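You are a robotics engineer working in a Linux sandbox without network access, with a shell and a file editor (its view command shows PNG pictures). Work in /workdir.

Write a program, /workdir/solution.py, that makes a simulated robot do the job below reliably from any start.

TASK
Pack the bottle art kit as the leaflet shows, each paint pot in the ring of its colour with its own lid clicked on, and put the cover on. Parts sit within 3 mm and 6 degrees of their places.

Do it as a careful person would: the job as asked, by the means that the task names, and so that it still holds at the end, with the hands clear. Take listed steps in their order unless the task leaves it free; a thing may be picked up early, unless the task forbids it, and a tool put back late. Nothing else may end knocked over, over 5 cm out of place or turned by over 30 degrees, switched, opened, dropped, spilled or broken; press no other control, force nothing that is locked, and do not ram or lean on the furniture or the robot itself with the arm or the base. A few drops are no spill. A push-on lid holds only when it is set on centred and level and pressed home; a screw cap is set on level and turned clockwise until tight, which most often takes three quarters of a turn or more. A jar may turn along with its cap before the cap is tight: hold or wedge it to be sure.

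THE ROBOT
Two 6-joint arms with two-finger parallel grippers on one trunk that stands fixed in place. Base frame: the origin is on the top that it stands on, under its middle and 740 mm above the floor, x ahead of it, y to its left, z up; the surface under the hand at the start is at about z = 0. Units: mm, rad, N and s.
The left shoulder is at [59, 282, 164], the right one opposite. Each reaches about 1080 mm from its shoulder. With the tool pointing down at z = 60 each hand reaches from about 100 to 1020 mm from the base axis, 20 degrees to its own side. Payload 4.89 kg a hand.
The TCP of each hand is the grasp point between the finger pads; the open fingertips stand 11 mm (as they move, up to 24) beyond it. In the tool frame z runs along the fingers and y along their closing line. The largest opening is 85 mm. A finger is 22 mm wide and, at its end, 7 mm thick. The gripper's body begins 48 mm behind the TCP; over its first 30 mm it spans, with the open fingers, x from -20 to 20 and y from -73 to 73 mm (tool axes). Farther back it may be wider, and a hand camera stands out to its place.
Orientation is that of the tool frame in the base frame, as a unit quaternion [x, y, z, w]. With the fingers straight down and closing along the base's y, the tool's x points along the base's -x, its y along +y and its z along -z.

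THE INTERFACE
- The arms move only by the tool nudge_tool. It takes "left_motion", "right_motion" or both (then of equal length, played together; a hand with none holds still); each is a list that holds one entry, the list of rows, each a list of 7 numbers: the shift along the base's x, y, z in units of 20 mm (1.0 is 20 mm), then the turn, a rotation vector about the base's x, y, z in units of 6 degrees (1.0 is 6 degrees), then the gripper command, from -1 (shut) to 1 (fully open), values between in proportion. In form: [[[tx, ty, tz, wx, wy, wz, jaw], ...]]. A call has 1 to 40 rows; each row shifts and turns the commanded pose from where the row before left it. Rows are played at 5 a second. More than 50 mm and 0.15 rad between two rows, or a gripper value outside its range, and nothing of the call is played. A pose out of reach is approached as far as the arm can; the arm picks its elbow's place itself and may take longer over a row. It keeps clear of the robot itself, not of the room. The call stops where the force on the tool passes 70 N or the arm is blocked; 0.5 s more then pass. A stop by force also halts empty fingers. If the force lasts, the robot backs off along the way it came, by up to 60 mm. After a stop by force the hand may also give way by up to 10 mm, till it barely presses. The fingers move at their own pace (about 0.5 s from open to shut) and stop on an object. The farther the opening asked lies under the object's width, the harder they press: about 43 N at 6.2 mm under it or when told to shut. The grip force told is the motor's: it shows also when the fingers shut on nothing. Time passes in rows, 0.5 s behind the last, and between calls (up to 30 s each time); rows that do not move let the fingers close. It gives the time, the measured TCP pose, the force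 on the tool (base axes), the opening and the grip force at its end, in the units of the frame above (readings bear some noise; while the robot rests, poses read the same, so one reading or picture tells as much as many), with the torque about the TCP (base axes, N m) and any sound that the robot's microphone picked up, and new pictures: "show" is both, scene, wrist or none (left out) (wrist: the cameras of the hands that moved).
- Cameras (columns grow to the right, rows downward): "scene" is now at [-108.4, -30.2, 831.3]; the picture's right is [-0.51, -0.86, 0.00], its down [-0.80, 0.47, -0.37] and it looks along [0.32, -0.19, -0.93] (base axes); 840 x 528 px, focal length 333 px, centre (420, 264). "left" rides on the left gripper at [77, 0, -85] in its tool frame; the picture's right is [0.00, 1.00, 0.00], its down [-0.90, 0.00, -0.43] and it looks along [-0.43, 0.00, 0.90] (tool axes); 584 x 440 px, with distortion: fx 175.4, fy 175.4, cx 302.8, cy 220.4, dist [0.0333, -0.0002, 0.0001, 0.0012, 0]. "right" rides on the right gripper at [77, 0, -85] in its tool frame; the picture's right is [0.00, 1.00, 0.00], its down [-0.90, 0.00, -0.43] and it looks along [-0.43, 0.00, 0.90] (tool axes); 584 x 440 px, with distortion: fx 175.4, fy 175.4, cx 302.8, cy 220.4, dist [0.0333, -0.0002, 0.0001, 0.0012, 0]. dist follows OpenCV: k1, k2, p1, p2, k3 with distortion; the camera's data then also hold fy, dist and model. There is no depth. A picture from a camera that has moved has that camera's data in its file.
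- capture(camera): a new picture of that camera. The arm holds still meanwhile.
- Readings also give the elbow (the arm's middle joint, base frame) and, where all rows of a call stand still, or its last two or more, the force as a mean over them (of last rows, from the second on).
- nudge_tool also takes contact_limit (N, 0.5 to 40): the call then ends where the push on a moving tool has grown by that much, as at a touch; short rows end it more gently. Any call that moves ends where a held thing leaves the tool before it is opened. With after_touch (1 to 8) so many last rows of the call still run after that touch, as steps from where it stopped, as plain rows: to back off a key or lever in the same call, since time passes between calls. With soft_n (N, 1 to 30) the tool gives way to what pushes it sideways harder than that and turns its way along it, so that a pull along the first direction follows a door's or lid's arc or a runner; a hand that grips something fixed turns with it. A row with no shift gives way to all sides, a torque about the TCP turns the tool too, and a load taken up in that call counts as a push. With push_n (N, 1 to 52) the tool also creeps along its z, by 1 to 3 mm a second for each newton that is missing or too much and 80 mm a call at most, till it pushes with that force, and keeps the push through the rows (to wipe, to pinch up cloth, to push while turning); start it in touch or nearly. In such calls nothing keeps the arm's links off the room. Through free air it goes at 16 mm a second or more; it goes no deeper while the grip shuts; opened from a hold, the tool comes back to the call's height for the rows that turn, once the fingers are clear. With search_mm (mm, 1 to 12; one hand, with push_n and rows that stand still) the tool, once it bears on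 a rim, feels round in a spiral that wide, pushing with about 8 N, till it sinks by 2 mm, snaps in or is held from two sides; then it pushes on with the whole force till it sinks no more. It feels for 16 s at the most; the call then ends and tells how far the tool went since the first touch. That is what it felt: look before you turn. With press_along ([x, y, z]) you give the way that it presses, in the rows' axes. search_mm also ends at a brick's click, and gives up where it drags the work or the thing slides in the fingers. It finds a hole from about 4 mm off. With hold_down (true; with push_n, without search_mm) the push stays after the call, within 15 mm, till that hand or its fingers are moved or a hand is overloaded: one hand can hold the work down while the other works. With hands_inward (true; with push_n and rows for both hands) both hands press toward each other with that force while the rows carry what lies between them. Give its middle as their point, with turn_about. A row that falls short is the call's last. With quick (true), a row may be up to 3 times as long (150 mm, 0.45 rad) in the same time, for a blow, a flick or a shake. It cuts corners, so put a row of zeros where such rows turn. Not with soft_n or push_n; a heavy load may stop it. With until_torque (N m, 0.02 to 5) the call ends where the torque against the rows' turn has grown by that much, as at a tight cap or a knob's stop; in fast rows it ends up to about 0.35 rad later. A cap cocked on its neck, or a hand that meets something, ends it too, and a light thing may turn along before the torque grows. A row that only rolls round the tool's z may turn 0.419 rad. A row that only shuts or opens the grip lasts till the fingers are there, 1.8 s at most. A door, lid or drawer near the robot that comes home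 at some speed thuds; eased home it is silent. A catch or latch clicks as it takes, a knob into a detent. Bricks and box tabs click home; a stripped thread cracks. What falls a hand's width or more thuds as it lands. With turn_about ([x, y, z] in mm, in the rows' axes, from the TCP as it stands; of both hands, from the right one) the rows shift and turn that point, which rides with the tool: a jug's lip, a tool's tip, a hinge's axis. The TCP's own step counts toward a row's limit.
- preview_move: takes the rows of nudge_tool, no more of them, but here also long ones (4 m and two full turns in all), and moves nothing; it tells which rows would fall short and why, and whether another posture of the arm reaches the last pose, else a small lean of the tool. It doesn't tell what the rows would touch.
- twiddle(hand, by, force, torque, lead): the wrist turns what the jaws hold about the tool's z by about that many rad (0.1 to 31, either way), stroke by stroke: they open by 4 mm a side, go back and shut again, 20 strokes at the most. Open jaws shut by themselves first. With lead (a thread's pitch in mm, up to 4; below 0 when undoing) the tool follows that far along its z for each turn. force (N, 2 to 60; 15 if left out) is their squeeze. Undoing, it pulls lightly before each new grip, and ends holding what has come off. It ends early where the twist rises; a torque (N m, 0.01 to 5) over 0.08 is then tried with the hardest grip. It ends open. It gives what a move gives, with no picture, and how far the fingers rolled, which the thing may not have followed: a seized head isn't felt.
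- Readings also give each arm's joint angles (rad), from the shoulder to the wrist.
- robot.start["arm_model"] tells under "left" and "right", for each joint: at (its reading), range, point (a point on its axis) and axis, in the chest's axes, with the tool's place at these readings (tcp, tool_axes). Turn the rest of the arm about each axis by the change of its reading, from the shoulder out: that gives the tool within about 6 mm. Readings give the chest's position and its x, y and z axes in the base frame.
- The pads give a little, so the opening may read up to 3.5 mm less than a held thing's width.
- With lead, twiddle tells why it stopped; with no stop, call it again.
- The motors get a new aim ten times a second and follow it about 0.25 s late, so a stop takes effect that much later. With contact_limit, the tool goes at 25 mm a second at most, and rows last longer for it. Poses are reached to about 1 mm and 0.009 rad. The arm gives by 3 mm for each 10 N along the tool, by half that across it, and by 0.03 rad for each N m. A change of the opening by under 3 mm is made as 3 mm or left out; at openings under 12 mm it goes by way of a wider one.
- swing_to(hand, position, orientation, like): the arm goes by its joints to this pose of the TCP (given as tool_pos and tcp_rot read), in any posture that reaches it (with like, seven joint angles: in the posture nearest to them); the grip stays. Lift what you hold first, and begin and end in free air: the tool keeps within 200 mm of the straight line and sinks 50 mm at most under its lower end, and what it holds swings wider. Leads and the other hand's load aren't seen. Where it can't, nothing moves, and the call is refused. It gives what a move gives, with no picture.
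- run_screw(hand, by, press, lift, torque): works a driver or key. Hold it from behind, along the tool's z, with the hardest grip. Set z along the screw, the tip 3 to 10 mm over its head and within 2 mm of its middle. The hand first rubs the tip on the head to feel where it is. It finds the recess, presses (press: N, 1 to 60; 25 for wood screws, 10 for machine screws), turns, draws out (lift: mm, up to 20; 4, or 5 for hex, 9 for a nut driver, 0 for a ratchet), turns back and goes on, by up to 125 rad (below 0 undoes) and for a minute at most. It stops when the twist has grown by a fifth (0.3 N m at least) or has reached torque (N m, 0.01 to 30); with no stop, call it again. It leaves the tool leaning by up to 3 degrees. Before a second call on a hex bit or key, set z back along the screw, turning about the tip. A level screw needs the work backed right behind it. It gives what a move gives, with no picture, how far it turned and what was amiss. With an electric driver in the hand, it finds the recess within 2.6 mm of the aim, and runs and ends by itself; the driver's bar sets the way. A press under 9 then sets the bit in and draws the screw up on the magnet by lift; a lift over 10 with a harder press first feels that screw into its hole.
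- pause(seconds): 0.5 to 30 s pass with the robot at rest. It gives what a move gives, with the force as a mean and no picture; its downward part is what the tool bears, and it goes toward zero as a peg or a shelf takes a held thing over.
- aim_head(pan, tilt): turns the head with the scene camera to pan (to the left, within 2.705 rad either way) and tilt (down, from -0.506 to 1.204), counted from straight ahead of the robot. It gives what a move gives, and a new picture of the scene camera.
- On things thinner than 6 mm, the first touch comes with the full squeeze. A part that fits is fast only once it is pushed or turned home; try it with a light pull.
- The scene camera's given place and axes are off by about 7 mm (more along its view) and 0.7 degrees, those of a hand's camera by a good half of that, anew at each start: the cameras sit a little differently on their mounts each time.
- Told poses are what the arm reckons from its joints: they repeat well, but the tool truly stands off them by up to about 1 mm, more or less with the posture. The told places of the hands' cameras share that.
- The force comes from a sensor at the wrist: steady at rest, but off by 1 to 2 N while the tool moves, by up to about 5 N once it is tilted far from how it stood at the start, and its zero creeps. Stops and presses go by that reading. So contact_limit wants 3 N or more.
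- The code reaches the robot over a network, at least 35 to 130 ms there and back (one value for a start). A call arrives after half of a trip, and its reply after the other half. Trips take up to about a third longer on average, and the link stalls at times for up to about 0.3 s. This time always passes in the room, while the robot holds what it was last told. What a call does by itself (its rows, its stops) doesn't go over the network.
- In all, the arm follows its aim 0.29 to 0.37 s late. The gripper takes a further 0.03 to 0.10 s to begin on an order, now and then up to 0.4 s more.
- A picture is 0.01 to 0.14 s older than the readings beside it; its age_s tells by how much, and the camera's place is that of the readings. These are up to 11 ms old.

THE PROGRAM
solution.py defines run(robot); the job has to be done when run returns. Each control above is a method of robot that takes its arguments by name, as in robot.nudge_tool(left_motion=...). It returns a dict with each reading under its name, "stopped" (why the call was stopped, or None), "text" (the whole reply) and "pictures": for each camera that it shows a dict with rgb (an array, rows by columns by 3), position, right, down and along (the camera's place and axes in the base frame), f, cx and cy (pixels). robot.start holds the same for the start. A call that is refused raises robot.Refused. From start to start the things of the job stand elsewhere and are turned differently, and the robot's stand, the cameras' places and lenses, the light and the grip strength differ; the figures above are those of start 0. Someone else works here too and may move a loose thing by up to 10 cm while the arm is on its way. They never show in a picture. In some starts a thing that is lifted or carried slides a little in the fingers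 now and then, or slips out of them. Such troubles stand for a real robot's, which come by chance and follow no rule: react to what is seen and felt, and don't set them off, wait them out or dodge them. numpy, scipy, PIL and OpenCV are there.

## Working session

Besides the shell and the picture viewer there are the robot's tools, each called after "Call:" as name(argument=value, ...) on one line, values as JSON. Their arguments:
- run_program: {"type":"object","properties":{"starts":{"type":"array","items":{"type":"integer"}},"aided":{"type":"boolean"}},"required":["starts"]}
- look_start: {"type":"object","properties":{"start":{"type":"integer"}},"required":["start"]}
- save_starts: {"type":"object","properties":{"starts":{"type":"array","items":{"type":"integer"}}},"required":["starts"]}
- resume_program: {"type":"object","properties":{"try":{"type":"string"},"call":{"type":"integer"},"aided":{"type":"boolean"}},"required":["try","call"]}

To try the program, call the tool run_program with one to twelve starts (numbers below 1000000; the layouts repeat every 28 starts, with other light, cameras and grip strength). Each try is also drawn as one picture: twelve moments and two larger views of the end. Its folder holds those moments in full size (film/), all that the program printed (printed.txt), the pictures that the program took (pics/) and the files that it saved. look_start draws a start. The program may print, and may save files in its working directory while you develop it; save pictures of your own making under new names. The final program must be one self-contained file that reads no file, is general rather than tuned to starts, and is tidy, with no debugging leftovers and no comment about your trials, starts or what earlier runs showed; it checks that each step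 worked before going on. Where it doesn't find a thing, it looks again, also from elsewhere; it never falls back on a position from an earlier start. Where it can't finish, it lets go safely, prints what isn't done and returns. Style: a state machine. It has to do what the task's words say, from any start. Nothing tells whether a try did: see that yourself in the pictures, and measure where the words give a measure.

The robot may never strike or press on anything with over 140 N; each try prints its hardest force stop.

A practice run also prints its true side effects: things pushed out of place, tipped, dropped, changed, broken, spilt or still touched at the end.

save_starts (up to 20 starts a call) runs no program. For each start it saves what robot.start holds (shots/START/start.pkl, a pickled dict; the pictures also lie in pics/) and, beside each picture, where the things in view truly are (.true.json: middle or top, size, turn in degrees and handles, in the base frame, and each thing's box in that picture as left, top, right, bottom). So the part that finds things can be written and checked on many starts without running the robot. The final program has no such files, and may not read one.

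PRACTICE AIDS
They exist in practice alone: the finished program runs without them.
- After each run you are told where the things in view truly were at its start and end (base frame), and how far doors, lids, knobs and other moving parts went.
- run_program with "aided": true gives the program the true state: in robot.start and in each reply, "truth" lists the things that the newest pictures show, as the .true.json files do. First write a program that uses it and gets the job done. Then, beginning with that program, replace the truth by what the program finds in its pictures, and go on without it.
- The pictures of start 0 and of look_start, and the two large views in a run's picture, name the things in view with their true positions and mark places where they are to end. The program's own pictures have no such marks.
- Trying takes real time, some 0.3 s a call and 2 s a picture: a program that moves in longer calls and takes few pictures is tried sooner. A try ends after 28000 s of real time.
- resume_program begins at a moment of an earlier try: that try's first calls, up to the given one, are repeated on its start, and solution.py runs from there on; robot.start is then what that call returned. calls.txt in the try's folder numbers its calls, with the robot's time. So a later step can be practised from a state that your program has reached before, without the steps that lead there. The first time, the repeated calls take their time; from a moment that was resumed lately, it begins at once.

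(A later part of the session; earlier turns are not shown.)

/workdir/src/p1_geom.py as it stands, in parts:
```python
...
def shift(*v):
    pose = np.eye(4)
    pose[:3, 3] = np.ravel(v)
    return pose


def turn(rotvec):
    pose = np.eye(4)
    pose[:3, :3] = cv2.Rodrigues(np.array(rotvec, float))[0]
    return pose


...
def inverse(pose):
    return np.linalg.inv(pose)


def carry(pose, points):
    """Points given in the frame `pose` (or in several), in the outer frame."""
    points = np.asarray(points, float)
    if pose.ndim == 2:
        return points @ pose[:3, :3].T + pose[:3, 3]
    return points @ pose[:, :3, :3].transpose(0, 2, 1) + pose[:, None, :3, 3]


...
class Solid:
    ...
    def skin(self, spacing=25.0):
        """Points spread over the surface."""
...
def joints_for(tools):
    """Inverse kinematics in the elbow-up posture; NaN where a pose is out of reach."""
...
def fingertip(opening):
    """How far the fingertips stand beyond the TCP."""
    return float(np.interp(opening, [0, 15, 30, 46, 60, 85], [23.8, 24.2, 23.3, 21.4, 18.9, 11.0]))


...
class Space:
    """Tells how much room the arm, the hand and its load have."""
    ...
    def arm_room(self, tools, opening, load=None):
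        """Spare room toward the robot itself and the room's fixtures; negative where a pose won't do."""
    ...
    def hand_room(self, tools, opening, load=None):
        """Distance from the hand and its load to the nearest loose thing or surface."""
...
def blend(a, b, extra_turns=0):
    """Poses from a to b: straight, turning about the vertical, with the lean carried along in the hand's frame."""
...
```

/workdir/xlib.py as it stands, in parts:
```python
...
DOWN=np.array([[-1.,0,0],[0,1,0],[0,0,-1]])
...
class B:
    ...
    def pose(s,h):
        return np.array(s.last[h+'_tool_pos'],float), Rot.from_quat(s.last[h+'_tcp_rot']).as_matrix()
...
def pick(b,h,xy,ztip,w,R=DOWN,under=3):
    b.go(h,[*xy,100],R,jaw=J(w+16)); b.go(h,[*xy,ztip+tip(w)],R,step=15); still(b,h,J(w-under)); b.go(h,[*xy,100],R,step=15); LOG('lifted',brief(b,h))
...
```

View /workdir/pics/a.png

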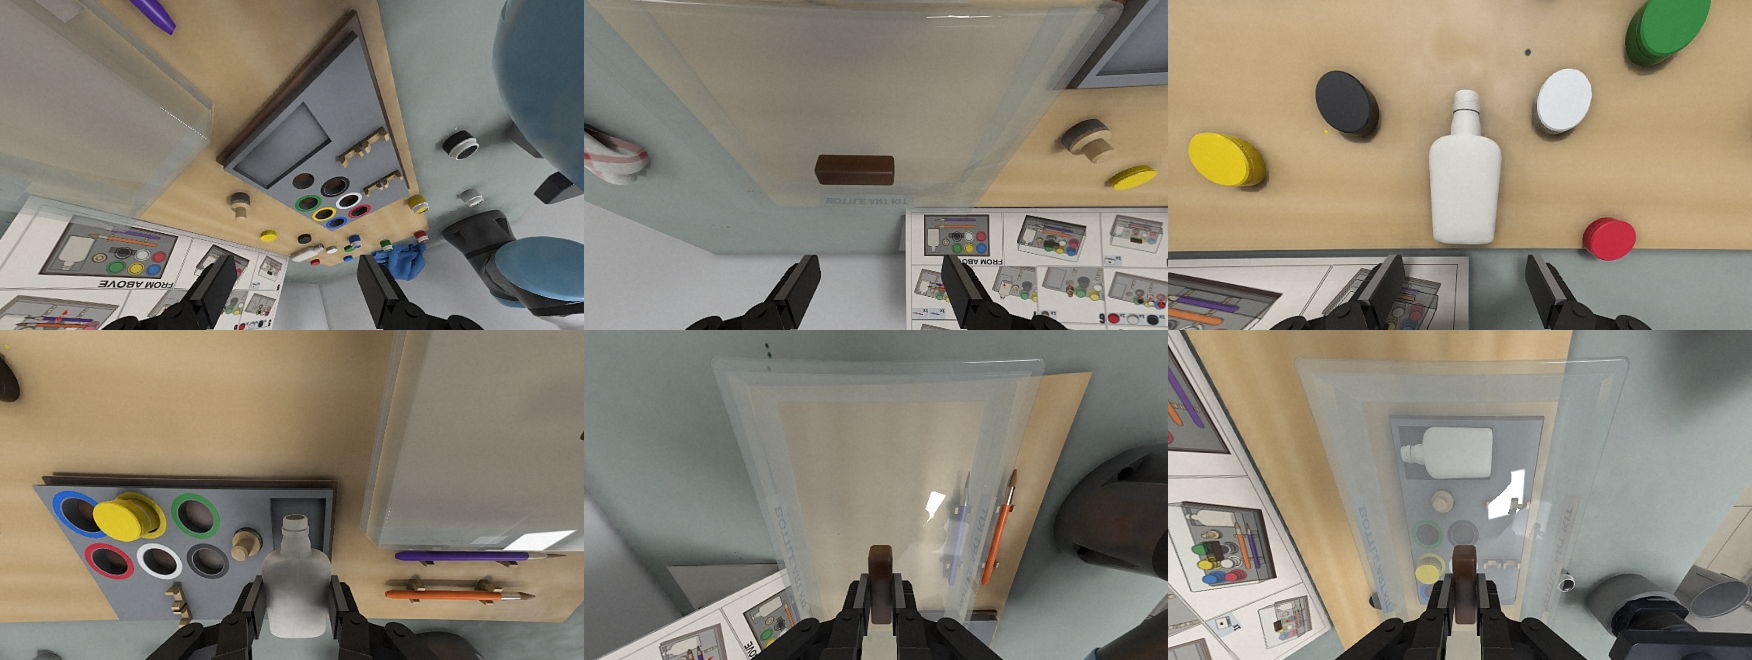

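```bash
cd /workdir/src && cat > p2_kit.py <<'E'


# ---------------------------------------------------------------------------
# The kit. Round parts stand along their z, long parts lie along their x.
# ---------------------------------------------------------------------------
BOARD_TOP = 9.0
FOAM_TOP = 22.7             # above the case's foot; the case's frame lies in the foam's top
WELL_DEPTH, POCKET_DEPTH, BRUSH_REST = 13.6, 8.6, 9.0
WELLS = {'green': (-1, 51), 'yellow': (-48, 51), 'blue': (-95, 51),
         'black': (-1, 5), 'white': (-48, 5), 'red': (-95, 5)}
DAUBER_HOLE, POCKET = (42, 28), (90, 21)
BRUSH_LINES = {'purple': -60, 'orange': -34}
LID_SEAT = 22.8             # of a lid's rim above the foot of its pot


class Kind:
    """Shape of a part and how to take hold of it.

    pinch: the points that may lie between the pads; beyond: how far the fingertips reach past them;
    width: between the pads; spins: number of equivalent turns about z for a grasp and in its place.
    """

    def __init__(self, name, solids, pinch, beyond, width, grasp_spins, place_spins, leans):
        self.name, self.solids, self.pinch, self.beyond, self.width = name, solids, pinch, beyond, width
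        self.grasp_spins, self.place_spins, self.leans = grasp_spins, place_spins, leans
        self.round = grasp_spins > 2
        self.skin = np.vstack([solid.skin() for solid in solids])
        self.middle = (self.skin.max(0) + self.skin.min(0)) / 2


def drum(radius, low, high):
    return rod((0, 0, low), (0, 0, high), radius)


ANY_LEAN = (0, 15, 30, 45, 60, 75, 90, 120)
POT = Kind('pot', [drum(14, 0, 22), drum(12, 22, 30)], [(0, 0, 16)], 4.5, 28, 24, 24, ANY_LEAN)
LID = Kind('lid', [drum(15.5, 0, 11)], [(0, 0, 6)], 4.0, 31, 24, 24, (0, 15, 30, 60, 90, 120, 180))
DAUBER = Kind('dauber', [drum(13, 0, 18), drum(7, 18, 40)], [(0, 0, 29)], 6.0, 14, 24, 24, ANY_LEAN)
BOTTLE = Kind('bottle', [box((-46, -23, 0), (23, 23, 19)), rod((23, 0, 9.5), (46, 0, 9.5), 9)],
              [(-4, 0, 9.5)], 4.0, 45, 2, 1, (0, 15, 30))
BRUSH = Kind('brush', [rod((-79.5, 0, 0), (79.5, 0, 0), 5)], [(-5, 0, 0), (-20, 0, 0), (10, 0, 0)],
             6.0, 10, 2, 1, (0, 15, 30, 45))
COVER = Kind('cover', [box((-124.5, -79.5, 0), (124.5, 79.5, 54)), box((-30, -8, 54), (30, 8, 72))],
             [(0, 0, 64)], 6.0, 16, 2, 2, (0, 15, 30))
CASE = Kind('case', [box((-126, -81, -FOAM_TOP), (126, 81, -WELL_DEPTH)), box((-120, -75, -WELL_DEPTH), (120, 75, 0))]
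            + [box((x - 4, -74, 0), (x + 4, -20, 11.5)) for x in (-40, 40)], [], 0, 0, 1, 1, ())


class Part:
    """A thing of the kit, where it was last seen, and its place in the case."""

    def __init__(self, kind, colour, place=None):
        self.kind, self.colour, self.place = kind, colour, place
        self.pose = None
        self.packed = False

    def __str__(self):
        return f'{self.colour} {self.kind.name}'

    def solids(self):
        return [] if self.pose is None else [solid.at(self.pose) for solid in self.kind.solids]

    def middle(self):
        return carry(self.pose, self.kind.middle)


def leaflet_order():
    """The parts in the order in which the leaflet packs them."""
    parts = []
    for row in (('green', 'yellow', 'blue'), ('black', 'white', 'red')):
        parts += [Part(POT, colour, shift(*WELLS[colour], -WELL_DEPTH)) for colour in row]
        parts += [Part(LID, colour, shift(*WELLS[colour], LID_SEAT - WELL_DEPTH)) for colour in row]
    parts.append(Part(DAUBER, 'sponge', shift(*DAUBER_HOLE, -WELL_DEPTH)))
    parts.append(Part(BOTTLE, 'white', shift(*POCKET, -POCKET_DEPTH) @ turn(90 * DEG * Z)))
    parts += [Part(BRUSH, colour, shift(5, y, BRUSH_REST)) for colour, y in BRUSH_LINES.items()]
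    parts.append(Part(COVER, 'clear', shift(0, 0, -WELL_DEPTH)))
    return parts


# The work place, in the frame of the board: its origin lies under the middle of the board's far edge.
BOARD = box((-345, -435, -20), (0, 435, BOARD_TOP))
TABLE = box((-1500, -1500, -100), (1500, 1500, 0))
LEAFLET = box((0, -226, 0), (40, 226, 310)).at(shift(1, 0, 0) @ turn(33 * DEG * Y))
SURROUNDINGS = [LEAFLET, box((225, -1500, 0), (400, 1500, 1500)), box((125, -1500, 430), (400, 1500, 900)),
                box((-1000, 715, 0), (400, 900, 1500))]


class World:
    """What is known of the things on the table."""

    def __init__(self):
        self.board = None
        self.case = Part(CASE, 'kit')
        self.parts = leaflet_order()
        self.racks = {}

    def part(self, kind, colour):
        return next(part for part in self.parts if part.kind is kind and part.colour == colour)

    def things(self):
        return [thing for thing in [self.case] + self.parts if thing.pose is not None]

    def set_case(self, pose):
        """What is packed goes along with the case."""
        for part in self.parts:
            if part.packed:
                part.pose = pose @ inverse(self.case.pose) @ part.pose
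        self.case.pose = pose

    def space(self, *without):
        if self.board is None:
            return Space(ROBOT_BODY + [solid.at(shift(485, 0, 0)) for solid in SURROUNDINGS[1:3]],
                         [box((-1500, -1500, -100), (1500, 1500, 85))])
        loose = [TABLE, BOARD.at(self.board)] + [rack for pair in self.racks.values() for rack in pair]
        loose += [solid for thing in self.things() if thing not in without for solid in thing.solids()]
        return Space(ROBOT_BODY + [solid.at(self.board) for solid in SURROUNDINGS], loose)
E
cat > p3_plan.py <<'E'


# ---------------------------------------------------------------------------
# Planning of grasps, placements and routes
# ---------------------------------------------------------------------------
LOOK_HEIGHT = 55.0          # of the hand above a grasp, for the last look
ABOVE_PLACE = 40.0          # of a part above its place, before it is let down


def raised(tool, height, along=Z):
    return shift(height * along) @ tool


def column(tool, heights, along=Z):
    return np.array([raised(tool, height, along) for height in heights])


def grasps_of(kind):
    """All ways to hold a part, as (tool pose in the part's frame, lean in degrees)."""
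    for pinch, lean, k in itertools.product(kind.pinch, kind.leans, range(kind.grasp_spins)):
        for sign in (1, -1) if lean % 180 else (1,):
            beyond = kind.beyond
            if kind is not BRUSH and lean < 45:
                floor = kind.pinch[0][2] - (54 if kind is COVER else 18 if kind is DAUBER else 0)
                beyond = min(beyond, (floor - 2 - 11 * np.sin(lean * DEG)) / np.cos(lean * DEG))
            elif kind is BRUSH:
                beyond = (beyond - 11 * np.sin(lean * DEG)) / np.cos(lean * DEG) + lean / 15
            yield (shift(pinch) @ turn(k * 2 * np.pi / kind.grasp_spins * Z) @ turn(sign * lean * DEG * Y) @ DOWN
                   @ shift(0, 0, beyond - fingertip(kind.width))), lean


def spins_of(kind):
    return [turn(k * 2 * np.pi / kind.place_spins * Z) for k in range(kind.place_spins)]


def shortfall(room, wanted):
    return np.maximum(1 - room / wanted, 0)


def rate_columns(space, tools, heights, opening, along=Z, load=None):
    """Cost of going straight down to each of the poses; infinite where something is in the way."""
    stack = np.array([column(tool, heights, along) for tool in tools]).reshape(-1, 4, 4)
    arm = space.arm_room(stack, opening, load).reshape(len(tools), -1).min(1)
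    cost = np.full(len(tools), np.inf)
    fits = arm > 0
    if fits.any():
        stack = stack.reshape(len(tools), -1, 4, 4)[fits].reshape(-1, 4, 4)
        hand = space.hand_room(stack, opening).reshape(fits.sum(), -1).min(1)
        cost[fits] = np.where(hand > 0.8, 4 * shortfall(hand, 6) + 3 * shortfall(arm[fits], 25), np.inf)
    return cost


def plan_places(world, part, held, goal):
    """Tool poses that bring the part, held as `held`, to `goal`, best first, with their costs."""
    tools = np.array([goal @ spin @ inverse(held) for spin in spins_of(part.kind)])
    cost = rate_columns(world.space(part), tools, (1.5, 8, 20, ABOVE_PLACE + 20), part.kind.width + 5,
                        goal[:3, 2], carry(held, part.kind.skin))
    return [(cost[i], tools[i]) for i in np.argsort(cost) if np.isfinite(cost[i])]


def plan_picks(world, part, tool_now):
    """Grasps that can be reached, as (cost, tool pose, lean, opening), best first."""
    kind, space = part.kind, world.space(part)
    options = [(part.pose @ grasp, lean) for grasp, lean in grasps_of(kind)]
    options = [(tool, lean) for tool, lean in options if tool[2, 2] < -0.35 and abs(tool[2, 1]) < 0.55]
    if not options:
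        return []
    tools, leans = np.array([tool for tool, _ in options]), np.array([lean for _, lean in options])
    roll = np.abs(joints_for(tools)[:, 5] - joints_for(tool_now[None])[0, 5])
    picks = []
    for spare, penalty in ((18, 0), (10, 1), (5, 3)):
        opening = kind.width + spare
        cost = rate_columns(space, tools, (0, 8, 18, 35, LOOK_HEIGHT), opening)
        cost += penalty + 0.25 * roll + 2 * np.abs(tools[:, 2, 1]) + np.minimum(leans, 45) / 6
        picks += [(c, tool, lean, opening) for c, tool, lean in zip(cost, tools, leans) if np.isfinite(c)]
    return sorted(picks, key=lambda pick: pick[0])


def plan_route(space, start, goal, opening, load=None, margin=12.0):
    """Legs of poses from start to goal, as low and as direct as the room allows, or None."""
    ends = space.hand_room(np.array([start, goal]), opening, load)
    slack = min(space.arm_room(np.array([start, goal]), opening, load).min(), 0) - 0.5

    def clear(tools, wanted):
        return (space.arm_room(tools, opening, load).min() >= slack
                and space.hand_room(tools, opening, load).min() >= wanted
                and np.abs(np.diff(joints_for(tools), axis=0)).max() < 0.4)

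    def across(a, b):
        for extra in (0, 1, -1):
            tools = blend(a, b, extra)
            if clear(tools, min(margin, space.hand_room(np.array([a, b]), opening, load).min() - 1)):
                return tools

    def stations(a, b):
        for (x, y), share in itertools.product(((330, -150), (260, 60), (400, -330), (380, 120), (300, -560)),
                                               (0.5, 0.0, 1.0)):
            for extra in (0, 1, -1):
                tools = blend(a, b, extra)
                station = tools[int(share * (len(tools) - 1))].copy()
                station[:3, 3] = x, y, max(a[2, 3], b[2, 3])
                yield station

    for detour, rise in itertools.product((False, True), (0, 15, 35, 60, 100)):
        level = max(start[2, 3], goal[2, 3]) + rise
        a, b = raised(start, level - start[2, 3]), raised(goal, level - goal[2, 3])
        if rise == 0 and ends.min() >= 40:
            a, b = start, goal
        up, down = blend(start, a), blend(b, goal)
        if space.hand_room(np.array([a, b]), opening, load).min() < margin and gap(a, b) > 30:
            continue
        if not (clear(up, min(ends[0], margin) - 3) and clear(down, min(ends[1], margin) - 3)):
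            continue
        for station in stations(a, b) if detour else [None]:
            legs = [across(a, b)] if station is None else [across(a, station)]
            if station is not None and legs[0] is not None:
                legs.append(across(station, b))
            if all(leg is not None for leg in legs):
                return [up] + legs + [down]
    return None
E
cd /workdir && cat > truth.py <<'E'
import json,pickle
def truth_of(s):
    T={}
    for c in ['scene','left','right']:
        for t in json.load(open(f'/workdir/shots/{s}/pics/000_{c}.true.json'))['things']: T[t['name']]=t
    return T
STAND={}
def true_name(p):
    k=p.kind.name
    return {'pot':f'{p.colour} kit pot','lid':f'{p.colour} kit pot lid','dauber':'sponge dauber','bottle':'practice bottle','brush':f'{p.colour} kit brush','cover':'clear kit cover','case':'kit case'}[k]
E
cat > t_plan.py <<'E'
for f in ['p1_geom','p2_kit','p3_plan']: exec(open(f'src/{f}.py').read())
from truth import *
import time,sys
def world_of(s):
    T=truth_of(s); w=World()
    b=T['purple kit brush']['centre']
    w.board=shift(b[0]+238,b[1]+266,0)
    for p in [w.case]+w.parts:
        t=T.get(true_name(p))
        if t is None:
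            if p.kind is BRUSH: t=dict(T['purple kit brush']); t['centre']=[b[0]-50,b[1],24]
            else: continue
        c=np.array(t['centre']); R=turn(t['yaw']*DEG*Z)
        if p.kind is BRUSH: R=turn(-90*DEG*Z); w.racks[p.colour]=[box((c[0]-14,c[1]+dy-4,9),(c[0]+14,c[1]+dy+4,28)) for dy in (-35,45)]
        elif p.kind is BOTTLE: R=turn((t['yaw']+90)*DEG*Z)
        elif t['tilt']: R=turn((1 if p.kind is LID else -1)*t['tilt']*DEG*Y)@(R if not p.kind.round else np.eye(4))
        p.pose=shift(c)@R@shift(-p.kind.middle)
    return w
if __name__=='__main__':
  for s in eval(sys.argv[1]):
    t0=time.time(); w=world_of(s); tool=shift(350,-100,150)@DOWN; out=[]
    for p in w.parts:
        if p.pose is None:
            p.pose=w.case.pose@p.place; p.packed=True; continue
        picks=plan_picks(w,p,tool); goal=w.case.pose@p.place; ok=False
        for c,g,lean,op in picks[:40]:
            held=inverse(g)@p.pose
            pl=plan_places(w,p,held,goal)
            if pl:
                r1=plan_route(w.space(),tool,raised(g,LOOK_HEIGHT),op)
                r2=plan_route(w.space(p),raised(g,30),raised(pl[0][1],ABOVE_PLACE,goal[:3,2]),p.kind.width,carry(held,p.kind.skin))
                if lean or r1 is None or r2 is None or len(r1)>3 or len(r2)>3 or c>5 or pl[0][0]>5 or op<p.kind.width+18: out.append(f"{p}: lean {lean} op {op-p.kind.width} c {c:.1f}/{pl[0][0]:.1f} r {r1 and len(r1)} {r2 and len(r2)}")
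                tool=raised(pl[0][1],50); ok=True; break
        if not ok: out.append(f'{p}: FAIL picks {len(picks)} '+str(sorted({x[2] for x in picks})))
        p.pose=goal; p.packed=True
    print(s,f'{time.time()-t0:.0f}s',' | '.join(out),flush=True)
E
timeout 560 python3 t_plan.py "range(28)"
```

```text
0 16s green pot: FAIL picks 498 [np.int64(0), np.int64(15), np.int64(30), np.int64(45), np.int64(60)] | yellow pot: FAIL picks 80 [np.int64(15), np.int64(30), np.int64(45), np.int64(60)] | blue pot: FAIL picks 459 [np.int64(0), np.int64(15), np.int64(30), np.int64(45), np.int64(60)] | black pot: FAIL picks 483 [np.int64(0), np.int64(15), np.int64(30), np.int64(45), np.int64(60)] | white pot: FAIL picks 456 [np.int64(0), np.int64(15), np.int64(30), np.int64(45), np.int64(60)] | red pot: FAIL picks 387 [np.int64(0), np.int64(15), np.int64(30), np.int64(45), np.int64(60)] | white bottle: FAIL picks 30 [np.int64(0), np.int64(15), np.int64(30)] | purple brush: lean 15 op 18 c 3.7/1.7 r 4 3 | orange brush: FAIL picks 0 []
1 16s green pot: FAIL picks 458 [np.int64(0), np.int64(15), np.int64(30), np.int64(45), np.int64(60)] | yellow pot: FAIL picks 396 [np.int64(0), np.int64(15), np.int64(30), np.int64(45), np.int64(60)] | blue pot: FAIL picks 429 [np.int64(0), np.int64(15), np.int64(30), np.int64(45), np.int64(60)] | black pot: FAIL picks 492 [np.int64(0), np.int64(15), np.int64(30), np.int64(45), np.int64(60)] | white pot: FAIL picks 339 [np.int64(0), np.int64(15), np.int64(30), np.int64(45), np.int64(60)] | red pot: FAIL picks 198 [np.int64(15), np.int64(30), np.int64(45), np.int64(60)] | white bottle: FAIL picks 30 [np.int64(0), np.int64(15), np.int64(30)] | purple brush: FAIL picks 78 [np.int64(0), np.int64(15), np.int64(30), np.int64(45)] | orange brush: FAIL picks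 42 [np.int64(15), np.int64(30), np.int64(45)] | clear cover: FAIL picks 30 [np.int64(0), np.int64(15), np.int64(30)]
2 18s green pot: FAIL picks 441 [np.int64(0), np.int64(15), np.int64(30), np.int64(45), np.int64(60)] | yellow pot: FAIL picks 411 [np.int64(0), np.int64(15), np.int64(30), np.int64(45), np.int64(60)] | blue pot: FAIL picks 495 [np.int64(0), np.int64(15), np.int64(30), np.int64(45), np.int64(60)] | black pot: FAIL picks 157 [np.int64(0), np.int64(15), np.int64(30), np.int64(45), np.int64(60)] | white pot: FAIL picks 354 [np.int64(0), np.int64(15), np.int64(30), np.int64(45), np.int64(60)] | red pot: FAIL picks 387 [np.int64(0), np.int64(15), np.int64(30), np.int64(45), np.int64(60)] | white bottle: FAIL picks 21 [np.int64(0), np.int64(15), np.int64(30)] | purple brush: FAIL picks 0 [] | orange brush: lean 45 op 18 c 9.4/2.5 r 3 3
3 15s green pot: FAIL picks 402 [np.int64(0), np.int64(15), np.int64(30), np.int64(45), np.int64(60)] | yellow pot: FAIL picks 192 [np.int64(15), np.int64(30), np.int64(45), np.int64(60)] | blue pot: FAIL picks 482 [np.int64(0), np.int64(15), np.int64(30), np.int64(45), np.int64(60)] | black pot: FAIL picks 450 [np.int64(0), np.int64(15), np.int64(30), np.int64(45), np.int64(60)] | white pot: FAIL picks 417 [np.int64(0), np.int64(15), np.int64(30), np.int64(45), np.int64(60)] | red pot: FAIL picks 435 [np.int64(0), np.int64(15), np.int64(30), np.int64(45), np.int64(60)] | white bottle: FAIL picks 30 [np.int64(0), np.int64(15), np.int64(30)] | orange brush: lean 15 op 18 c 4.4/3.3 r 3 3
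4 16s green pot: FAIL picks 498 [np.int64(0), np.int64(15), np.int64(30), np.int64(45), np.int64(60)] | yellow pot: FAIL picks 0 [] | blue pot: FAIL picks 471 [np.int64(0), np.int64(15), np.int64(30), np.int64(45), np.int64(60)] | black pot: FAIL picks 491 [np.int64(0), np.int64(15), np.int64(30), np.int64(45), np.int64(60)] | white pot: FAIL picks 435 [np.int64(0), np.int64(15), np.int64(30), np.int64(45), np.int64(60)] | red pot: FAIL picks 272 [np.int64(0), np.int64(15), np.int64(30), np.int64(45), np.int64(60)] | white bottle: FAIL picks 24 [np.int64(0), np.int64(15), np.int64(30)] | purple brush: lean 15 op 18 c 3.5/2.4 r 4 4 | orange brush: FAIL picks 0 []
5 16s green pot: FAIL picks 133 [np.int64(0), np.int64(15), np.int64(30), np.int64(45), np.int64(60)] | yellow pot: FAIL picks 306 [np.int64(0), np.int64(15), np.int64(30), np.int64(45), np.int64(60)] | blue pot: FAIL picks 480 [np.int64(0), np.int64(15), np.int64(30), np.int64(45), np.int64(60)] | yellow lid: lean 15 op 18 c 8.7/0.0 r 3 3 | black pot: FAIL picks 414 [np.int64(0), np.int64(15), np.int64(30), np.int64(45), np.int64(60)] | white pot: FAIL picks 153 [np.int64(0), np.int64(15), np.int64(30), np.int64(45), np.int64(60)] | red pot: FAIL picks 432 [np.int64(0), np.int64(15), np.int64(30), np.int64(45), np.int64(60)] | white bottle: FAIL picks 30 [np.int64(0), np.int64(15), np.int64(30)] | orange brush: lean 15 op 18 c 4.5/1.7 r 3 3
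6 19s green pot: FAIL picks 494 [np.int64(0), np.int64(15), np.int64(30), np.int64(45), np.int64(60)] | yellow pot: FAIL picks 449 [np.int64(0), np.int64(15), np.int64(30), np.int64(45), np.int64(60)] | blue pot: FAIL picks 459 [np.int64(0), np.int64(15), np.int64(30), np.int64(45), np.int64(60)] | black pot: FAIL picks 501 [np.int64(0), np.int64(15), np.int64(30), np.int64(45), np.int64(60)] | white pot: FAIL picks 219 [np.int64(0), np.int64(15), np.int64(30), np.int64(45), np.int64(60)] | red pot: FAIL picks 429 [np.int64(0), np.int64(15), np.int64(30), np.int64(45), np.int64(60)] | white bottle: FAIL picks 30 [np.int64(0), np.int64(15), np.int64(30)] | purple brush: FAIL picks 0 [] | orange brush: lean 45 op 18 c 11.3/4.0 r 3 3 | clear cover: lean 0 op 18 c 0.1/0.0 r 3 4
7 16s green pot: FAIL picks 426 [np.int64(0), np.int64(15), np.int64(30), np.int64(45), np.int64(60)] | yellow pot: FAIL picks 477 [np.int64(0), np.int64(15), np.int64(30), np.int64(45), np.int64(60)] | blue pot: FAIL picks 453 [np.int64(0), np.int64(15), np.int64(30), np.int64(45), np.int64(60)] | black pot: FAIL picks 504 [np.int64(0), np.int64(15), np.int64(30), np.int64(45), np.int64(60)] | white pot: FAIL picks 303 [np.int64(0), np.int64(15), np.int64(30), np.int64(45), np.int64(60)] | red pot: FAIL picks 288 [np.int64(0), np.int64(15), np.int64(30), np.int64(45), np.int64(60)] | white bottle: FAIL picks 18 [np.int64(0), np.int64(15), np.int64(30)] | orange brush: lean 15 op 18 c 4.5/1.7 r 3 3
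8 16s green pot: FAIL picks 303 [np.int64(0), np.int64(15), np.int64(30), np.int64(45), np.int64(60)] | yellow pot: FAIL picks 213 [np.int64(0), np.int64(15), np.int64(30), np.int64(45), np.int64(60)] | blue pot: FAIL picks 438 [np.int64(0), np.int64(15), np.int64(30), np.int64(45), np.int64(60)] | black pot: FAIL picks 366 [np.int64(0), np.int64(15), np.int64(30), np.int64(45), np.int64(60)] | red pot: FAIL picks 204 [np.int64(15), np.int64(30), np.int64(45), np.int64(60)] | white bottle: FAIL picks 30 [np.int64(0), np.int64(15), np.int64(30)]
9 19s green pot: FAIL picks 486 [np.int64(0), np.int64(15), np.int64(30), np.int64(45), np.int64(60)] | yellow pot: FAIL picks 430 [np.int64(0), np.int64(15), np.int64(30), np.int64(45), np.int64(60)] | blue pot: FAIL picks 406 [np.int64(0), np.int64(15), np.int64(30), np.int64(45), np.int64(60)] | black pot: FAIL picks 420 [np.int64(0), np.int64(15), np.int64(30), np.int64(45), np.int64(60)] | white pot: FAIL picks 351 [np.int64(0), np.int64(15), np.int64(30), np.int64(45), np.int64(60)] | red pot: FAIL picks 462 [np.int64(0), np.int64(15), np.int64(30), np.int64(45), np.int64(60)] | white bottle: FAIL picks 24 [np.int64(0), np.int64(15), np.int64(30)] | orange brush: lean 15 op 18 c 4.5/1.7 r 3 3
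10 17s green pot: FAIL picks 489 [np.int64(0), np.int64(15), np.int64(30), np.int64(45), np.int64(60)] | yellow pot: FAIL picks 479 [np.int64(0), np.int64(15), np.int64(30), np.int64(45), np.int64(60)] | blue pot: FAIL picks 420 [np.int64(0), np.int64(15), np.int64(30), np.int64(45), np.int64(60)] | blue lid: lean 15 op 18 c 8.7/0.0 r 3 3 | black pot: FAIL picks 489 [np.int64(0), np.int64(15), np.int64(30), np.int64(45), np.int64(60)] | white pot: FAIL picks 104 [np.int64(15), np.int64(30), np.int64(45), np.int64(60)] | red pot: FAIL picks 423 [np.int64(0), np.int64(15), np.int64(30), np.int64(45), np.int64(60)] | white bottle: FAIL picks 30 [np.int64(0), np.int64(15), np.int64(30)] | orange brush: lean 15 op 18 c 4.5/1.7 r 3 3
11 19s green pot: FAIL picks 496 [np.int64(0), np.int64(15), np.int64(30), np.int64(45), np.int64(60)] | yellow pot: FAIL picks 254 [np.int64(0), np.int64(15), np.int64(30), np.int64(45), np.int64(60)] | blue pot: FAIL picks 450 [np.int64(0), np.int64(15), np.int64(30), np.int64(45), np.int64(60)] | black pot: FAIL picks 468 [np.int64(0), np.int64(15), np.int64(30), np.int64(45), np.int64(60)] | white pot: FAIL picks 429 [np.int64(0), np.int64(15), np.int64(30), np.int64(45), np.int64(60)] | red pot: FAIL picks 33 [np.int64(75), np.int64(90), np.int64(120)] | white bottle: FAIL picks 30 [np.int64(0), np.int64(15), np.int64(30)] | orange brush: lean 15 op 18 c 4.5/1.7 r 3 3
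12 22s green pot: FAIL picks 468 [np.int64(0), np.int64(15), np.int64(30), np.int64(45), np.int64(60)] | yellow pot: FAIL picks 424 [np.int64(0), np.int64(15), np.int64(30), np.int64(45), np.int64(60)] | blue pot: FAIL picks 477 [np.int64(0), np.int64(15), np.int64(30), np.int64(45), np.int64(60)] | blue lid: lean 15 op 18 c 3.9/0.0 r 3 3 | black pot: FAIL picks 507 [np.int64(0), np.int64(15), np.int64(30), np.int64(45), np.int64(60)] | white pot: FAIL picks 312 [np.int64(0), np.int64(15), np.int64(30), np.int64(45), np.int64(60)] | red pot: FAIL picks 186 [np.int64(0), np.int64(15), np.int64(30), np.int64(45), np.int64(60)] | white bottle: FAIL picks 30 [np.int64(0), np.int64(15), np.int64(30)] | purple brush: lean 15 op 18 c 2.9/2.4 r 4 4 | orange brush: FAIL picks 0 []
13 18s green pot: FAIL picks 449 [np.int64(0), np.int64(15), np.int64(30), np.int64(45), np.int64(60)] | yellow pot: FAIL picks 243 [np.int64(0), np.int64(15), np.int64(30), np.int64(45), np.int64(60)] | blue pot: FAIL picks 404 [np.int64(0), np.int64(15), np.int64(30), np.int64(45), np.int64(60)] | black pot: FAIL picks 453 [np.int64(0), np.int64(15), np.int64(30), np.int64(45), np.int64(60)] | red pot: FAIL picks 432 [np.int64(0), np.int64(15), np.int64(30), np.int64(45), np.int64(60)] | red lid: lean 15 op 18 c 6.8/0.0 r 3 3 | white bottle: FAIL picks 15 [np.int64(0), np.int64(15), np.int64(30)] | orange brush: lean 15 op 18 c 4.5/1.7 r 3 3
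14 21s green pot: FAIL picks 498 [np.int64(0), np.int64(15), np.int64(30), np.int64(45), np.int64(60)] | yellow pot: FAIL picks 453 [np.int64(0), np.int64(15), np.int64(30), np.int64(45), np.int64(60)] | blue pot: FAIL picks 498 [np.int64(0), np.int64(15), np.int64(30), np.int64(45), np.int64(60)] | blue lid: lean 15 op 18 c 4.0/0.0 r 3 3 | black pot: FAIL picks 468 [np.int64(0), np.int64(15), np.int64(30), np.int64(45), np.int64(60)] | white pot: FAIL picks 420 [np.int64(0), np.int64(15), np.int64(30), np.int64(45), np.int64(60)] | red pot: FAIL picks 444 [np.int64(0), np.int64(15), np.int64(30), np.int64(45), np.int64(60)] | red lid: lean 15 op 18 c 6.7/0.3 r 3 3 | white bottle: FAIL picks 24 [np.int64(0), np.int64(15), np.int64(30)] | purple brush: lean 15 op 18 c 3.5/1.7 r 4 4 | orange brush: FAIL picks 0 []
15 20s green pot: FAIL picks 414 [np.int64(0), np.int64(15), np.int64(30), np.int64(45), np.int64(60)] | yellow pot: FAIL picks 348 [np.int64(0), np.int64(15), np.int64(30), np.int64(45), np.int64(60)] | blue pot: FAIL picks 158 [np.int64(0), np.int64(15), np.int64(30), np.int64(45), np.int64(60)] | blue lid: lean 15 op 18 c 6.9/0.0 r 3 3 | black pot: FAIL picks 470 [np.int64(0), np.int64(15), np.int64(30), np.int64(45), np.int64(60)] | white pot: FAIL picks 360 [np.int64(0), np.int64(15), np.int64(30), np.int64(45), np.int64(60)] | red pot: FAIL picks 249 [np.int64(0), np.int64(15), np.int64(30), np.int64(45), np.int64(60)] | white bottle: FAIL picks 27 [np.int64(0), np.int64(15), np.int64(30)] | orange brush: lean 15 op 18 c 4.5/1.7 r 3 3
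16 21s green pot: FAIL picks 453 [np.int64(0), np.int64(15), np.int64(30), np.int64(45), np.int64(60)] | yellow pot: FAIL picks 375 [np.int64(0), np.int64(15), np.int64(30), np.int64(45), np.int64(60)] | blue pot: FAIL picks 491 [np.int64(0), np.int64(15), np.int64(30), np.int64(45), np.int64(60)] | black pot: FAIL picks 468 [np.int64(0), np.int64(15), np.int64(30), np.int64(45), np.int64(60)] | white pot: FAIL picks 411 [np.int64(0), np.int64(15), np.int64(30), np.int64(45), np.int64(60)] | red pot: FAIL picks 285 [np.int64(0), np.int64(15), np.int64(30), np.int64(45), np.int64(60)] | white bottle: FAIL picks 30 [np.int64(0), np.int64(15), np.int64(30)] | orange brush: lean 15 op 18 c 4.5/1.7 r 3 3
17 19s green pot: FAIL picks 420 [np.int64(0), np.int64(15), np.int64(30), np.int64(45), np.int64(60)] | yellow pot: FAIL picks 159 [np.int64(15), np.int64(30), np.int64(45), np.int64(60)] | blue pot: FAIL picks 477 [np.int64(0), np.int64(15), np.int64(30), np.int64(45), np.int64(60)] | black pot: FAIL picks 492 [np.int64(0), np.int64(15), np.int64(30), np.int64(45), np.int64(60)] | white pot: FAIL picks 330 [np.int64(0), np.int64(15), np.int64(30), np.int64(45), np.int64(60)] | red pot: FAIL picks 336 [np.int64(0), np.int64(15), np.int64(30), np.int64(45), np.int64(60)] | white bottle: FAIL picks 15 [np.int64(0), np.int64(15), np.int64(30)] | orange brush: lean 15 op 18 c 4.5/1.7 r 3 3
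18 18s green pot: FAIL picks 471 [np.int64(0), np.int64(15), np.int64(30), np.int64(45), np.int64(60)] | yellow pot: FAIL picks 290 [np.int64(0), np.int64(15), np.int64(30), np.int64(45), np.int64(60)] | blue pot: FAIL picks 497 [np.int64(0), np.int64(15), np.int64(30), np.int64(45), np.int64(60)] | blue lid: lean 15 op 18 c 2.9/0.0 r 3 3 | black pot: FAIL picks 516 [np.int64(0), np.int64(15), np.int64(30), np.int64(45), np.int64(60)] | white pot: FAIL picks 15 [np.int64(90), np.int64(120)] | red pot: FAIL picks 468 [np.int64(0), np.int64(15), np.int64(30), np.int64(45), np.int64(60)] | white bottle: FAIL picks 30 [np.int64(0), np.int64(15), np.int64(30)] | purple brush: lean 15 op 18 c 3.3/1.7 r 4 4 | orange brush: FAIL picks 0 []
19 19s green pot: FAIL picks 492 [np.int64(0), np.int64(15), np.int64(30), np.int64(45), np.int64(60)] | yellow pot: FAIL picks 453 [np.int64(0), np.int64(15), np.int64(30), np.int64(45), np.int64(60)] | blue pot: FAIL picks 474 [np.int64(0), np.int64(15), np.int64(30), np.int64(45), np.int64(60)] | blue lid: FAIL picks 0 [] | black pot: FAIL picks 498 [np.int64(0), np.int64(15), np.int64(30), np.int64(45), np.int64(60)] | white pot: FAIL picks 57 [np.int64(30), np.int64(45), np.int64(60), np.int64(75), np.int64(90), np.int64(120)] | red pot: FAIL picks 42 [np.int64(75), np.int64(90), np.int64(120)] | white bottle: FAIL picks 15 [np.int64(0), np.int64(15), np.int64(30)] | purple brush: lean 15 op 18 c 4.2/3.7 r 4 4 | orange brush: lean 45 op 18 c 7.8/2.5 r 3 4
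20 17s green pot: FAIL picks 444 [np.int64(0), np.int64(15), np.int64(30), np.int64(45), np.int64(60)] | yellow pot: FAIL picks 318 [np.int64(0), np.int64(15), np.int64(30), np.int64(45), np.int64(60)] | blue pot: FAIL picks 504 [np.int64(0), np.int64(15), np.int64(30), np.int64(45), np.int64(60)] | black pot: FAIL picks 486 [np.int64(0), np.int64(15), np.int64(30), np.int64(45), np.int64(60)] | white pot: FAIL picks 465 [np.int64(0), np.int64(15), np.int64(30), np.int64(45), np.int64(60)] | red pot: FAIL picks 33 [np.int64(75), np.int64(90), np.int64(120)] | white bottle: FAIL picks 27 [np.int64(0), np.int64(15), np.int64(30)] | purple brush: lean 15 op 18 c 4.4/1.7 r 3 3 | orange brush: FAIL picks 12 [np.int64(45)]
21 16s green pot: FAIL picks 396 [np.int64(0), np.int64(15), np.int64(30), np.int64(45), np.int64(60)] | yellow pot: FAIL picks 315 [np.int64(0), np.int64(15), np.int64(30), np.int64(45), np.int64(60)] | blue pot: FAIL picks 465 [np.int64(0), np.int64(15), np.int64(30), np.int64(45), np.int64(60)] | black pot: FAIL picks 474 [np.int64(0), np.int64(15), np.int64(30), np.int64(45), np.int64(60)] | white pot: FAIL picks 198 [np.int64(0), np.int64(15), np.int64(30), np.int64(45), np.int64(60)] | red pot: FAIL picks 363 [np.int64(0), np.int64(15), np.int64(30), np.int64(45), np.int64(60)] | white bottle: FAIL picks 30 [np.int64(0), np.int64(15), np.int64(30)] | orange brush: lean 15 op 18 c 4.5/1.7 r 3 3
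22 19s green pot: FAIL picks 451 [np.int64(0), np.int64(15), np.int64(30), np.int64(45), np.int64(60)] | yellow pot: FAIL picks 486 [np.int64(0), np.int64(15), np.int64(30), np.int64(45), np.int64(60)] | blue pot: FAIL picks 495 [np.int64(0), np.int64(15), np.int64(30), np.int64(45), np.int64(60)] | black pot: FAIL picks 507 [np.int64(0), np.int64(15), np.int64(30), np.int64(45), np.int64(60)] | white pot: FAIL picks 36 [np.int64(75), np.int64(90), np.int64(120)] | red pot: FAIL picks 186 [np.int64(15), np.int64(30), np.int64(45), np.int64(60)] | white bottle: FAIL picks 27 [np.int64(0), np.int64(15), np.int64(30)] | purple brush: lean 30 op 18 c 6.7/3.9 r 3 3 | orange brush: FAIL picks 0 [] | clear cover: lean 15 op 18 c 2.5/1.7 r 3 4
23 21s green pot: FAIL picks 465 [np.int64(0), np.int64(15), np.int64(30), np.int64(45), np.int64(60)] | yellow pot: FAIL picks 1 [np.int64(60)] | blue pot: FAIL picks 507 [np.int64(0), np.int64(15), np.int64(30), np.int64(45), np.int64(60)] | black pot: FAIL picks 181 [np.int64(0), np.int64(15), np.int64(30), np.int64(45), np.int64(60)] | white pot: FAIL picks 273 [np.int64(0), np.int64(15), np.int64(30), np.int64(45), np.int64(60)] | red pot: FAIL picks 438 [np.int64(0), np.int64(15), np.int64(30), np.int64(45), np.int64(60)] | white bottle: FAIL picks 27 [np.int64(0), np.int64(15), np.int64(30)] | purple brush: lean 15 op 18 c 2.7/4.6 r 4 4 | orange brush: FAIL picks 0 [] | clear cover: lean 0 op 18 c 0.2/2.3 r 3 4
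24 18s green pot: FAIL picks 503 [np.int64(0), np.int64(15), np.int64(30), np.int64(45), np.int64(60)] | yellow pot: FAIL picks 194 [np.int64(0), np.int64(15), np.int64(30), np.int64(45), np.int64(60)] | blue pot: FAIL picks 471 [np.int64(0), np.int64(15), np.int64(30), np.int64(45), np.int64(60)] | black pot: FAIL picks 477 [np.int64(0), np.int64(15), np.int64(30), np.int64(45), np.int64(60)] | white pot: FAIL picks 456 [np.int64(0), np.int64(15), np.int64(30), np.int64(45), np.int64(60)] | red pot: FAIL picks 227 [np.int64(0), np.int64(15), np.int64(30), np.int64(45), np.int64(60)] | white bottle: FAIL picks 24 [np.int64(0), np.int64(15), np.int64(30)] | purple brush: lean 15 op 18 c 3.9/2.4 r 4 4 | orange brush: FAIL picks 0 []
25 16s green pot: FAIL picks 464 [np.int64(0), np.int64(15), np.int64(30), np.int64(45), np.int64(60)] | yellow pot: FAIL picks 147 [np.int64(15), np.int64(30), np.int64(45), np.int64(60)] | blue pot: FAIL picks 489 [np.int64(0), np.int64(15), np.int64(30), np.int64(45), np.int64(60)] | yellow lid: lean 15 op 18 c 3.8/0.0 r 3 3 | black pot: FAIL picks 429 [np.int64(0), np.int64(15), np.int64(30), np.int64(45), np.int64(60)] | white pot: FAIL picks 318 [np.int64(0), np.int64(15), np.int64(30), np.int64(45), np.int64(60)] | red pot: FAIL picks 387 [np.int64(0), np.int64(15), np.int64(30), np.int64(45), np.int64(60)] | white bottle: FAIL picks 30 [np.int64(0), np.int64(15), np.int64(30)] | orange brush: lean 15 op 18 c 4.5/1.7 r 3 3
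26 16s green pot: FAIL picks 429 [np.int64(0), np.int64(15), np.int64(30), np.int64(45), np.int64(60)] | yellow pot: FAIL picks 111 [np.int64(15), np.int64(30), np.int64(45), np.int64(60)] | blue pot: FAIL picks 465 [np.int64(0), np.int64(15), np.int64(30), np.int64(45), np.int64(60)] | black pot: FAIL picks 507 [np.int64(0), np.int64(15), np.int64(30), np.int64(45), np.int64(60)] | white pot: FAIL picks 439 [np.int64(0), np.int64(15), np.int64(30), np.int64(45), np.int64(60)] | red pot: FAIL picks 492 [np.int64(0), np.int64(15), np.int64(30), np.int64(45), np.int64(60)] | white bottle: FAIL picks 24 [np.int64(0), np.int64(15), np.int64(30)] | orange brush: FAIL picks 33 [np.int64(15), np.int64(30), np.int64(45)]
27 15s green pot: FAIL picks 453 [np.int64(0), np.int64(15), np.int64(30), np.int64(45), np.int64(60)] | yellow pot: FAIL picks 61 [np.int64(15), np.int64(30), np.int64(45), np.int64(60)] | blue pot: FAIL picks 471 [np.int64(0), np.int64(15), np.int64(30), np.int64(45), np.int64(60)] | black pot: FAIL picks 465 [np.int64(0), np.int64(15), np.int64(30), np.int64(45), np.int64(60)] | red pot: FAIL picks 408 [np.int64(0), np.int64(15), np.int64(30), np.int64(45), np.int64(60)] | white bottle: FAIL picks 30 [np.int64(0), np.int64(15), np.int64(30)] | purple brush: lean 0 op 10 c 2.5/1.1 r 3 3 | orange brush: lean 15 op 18 c 4.5/1.7 r 3 3
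```

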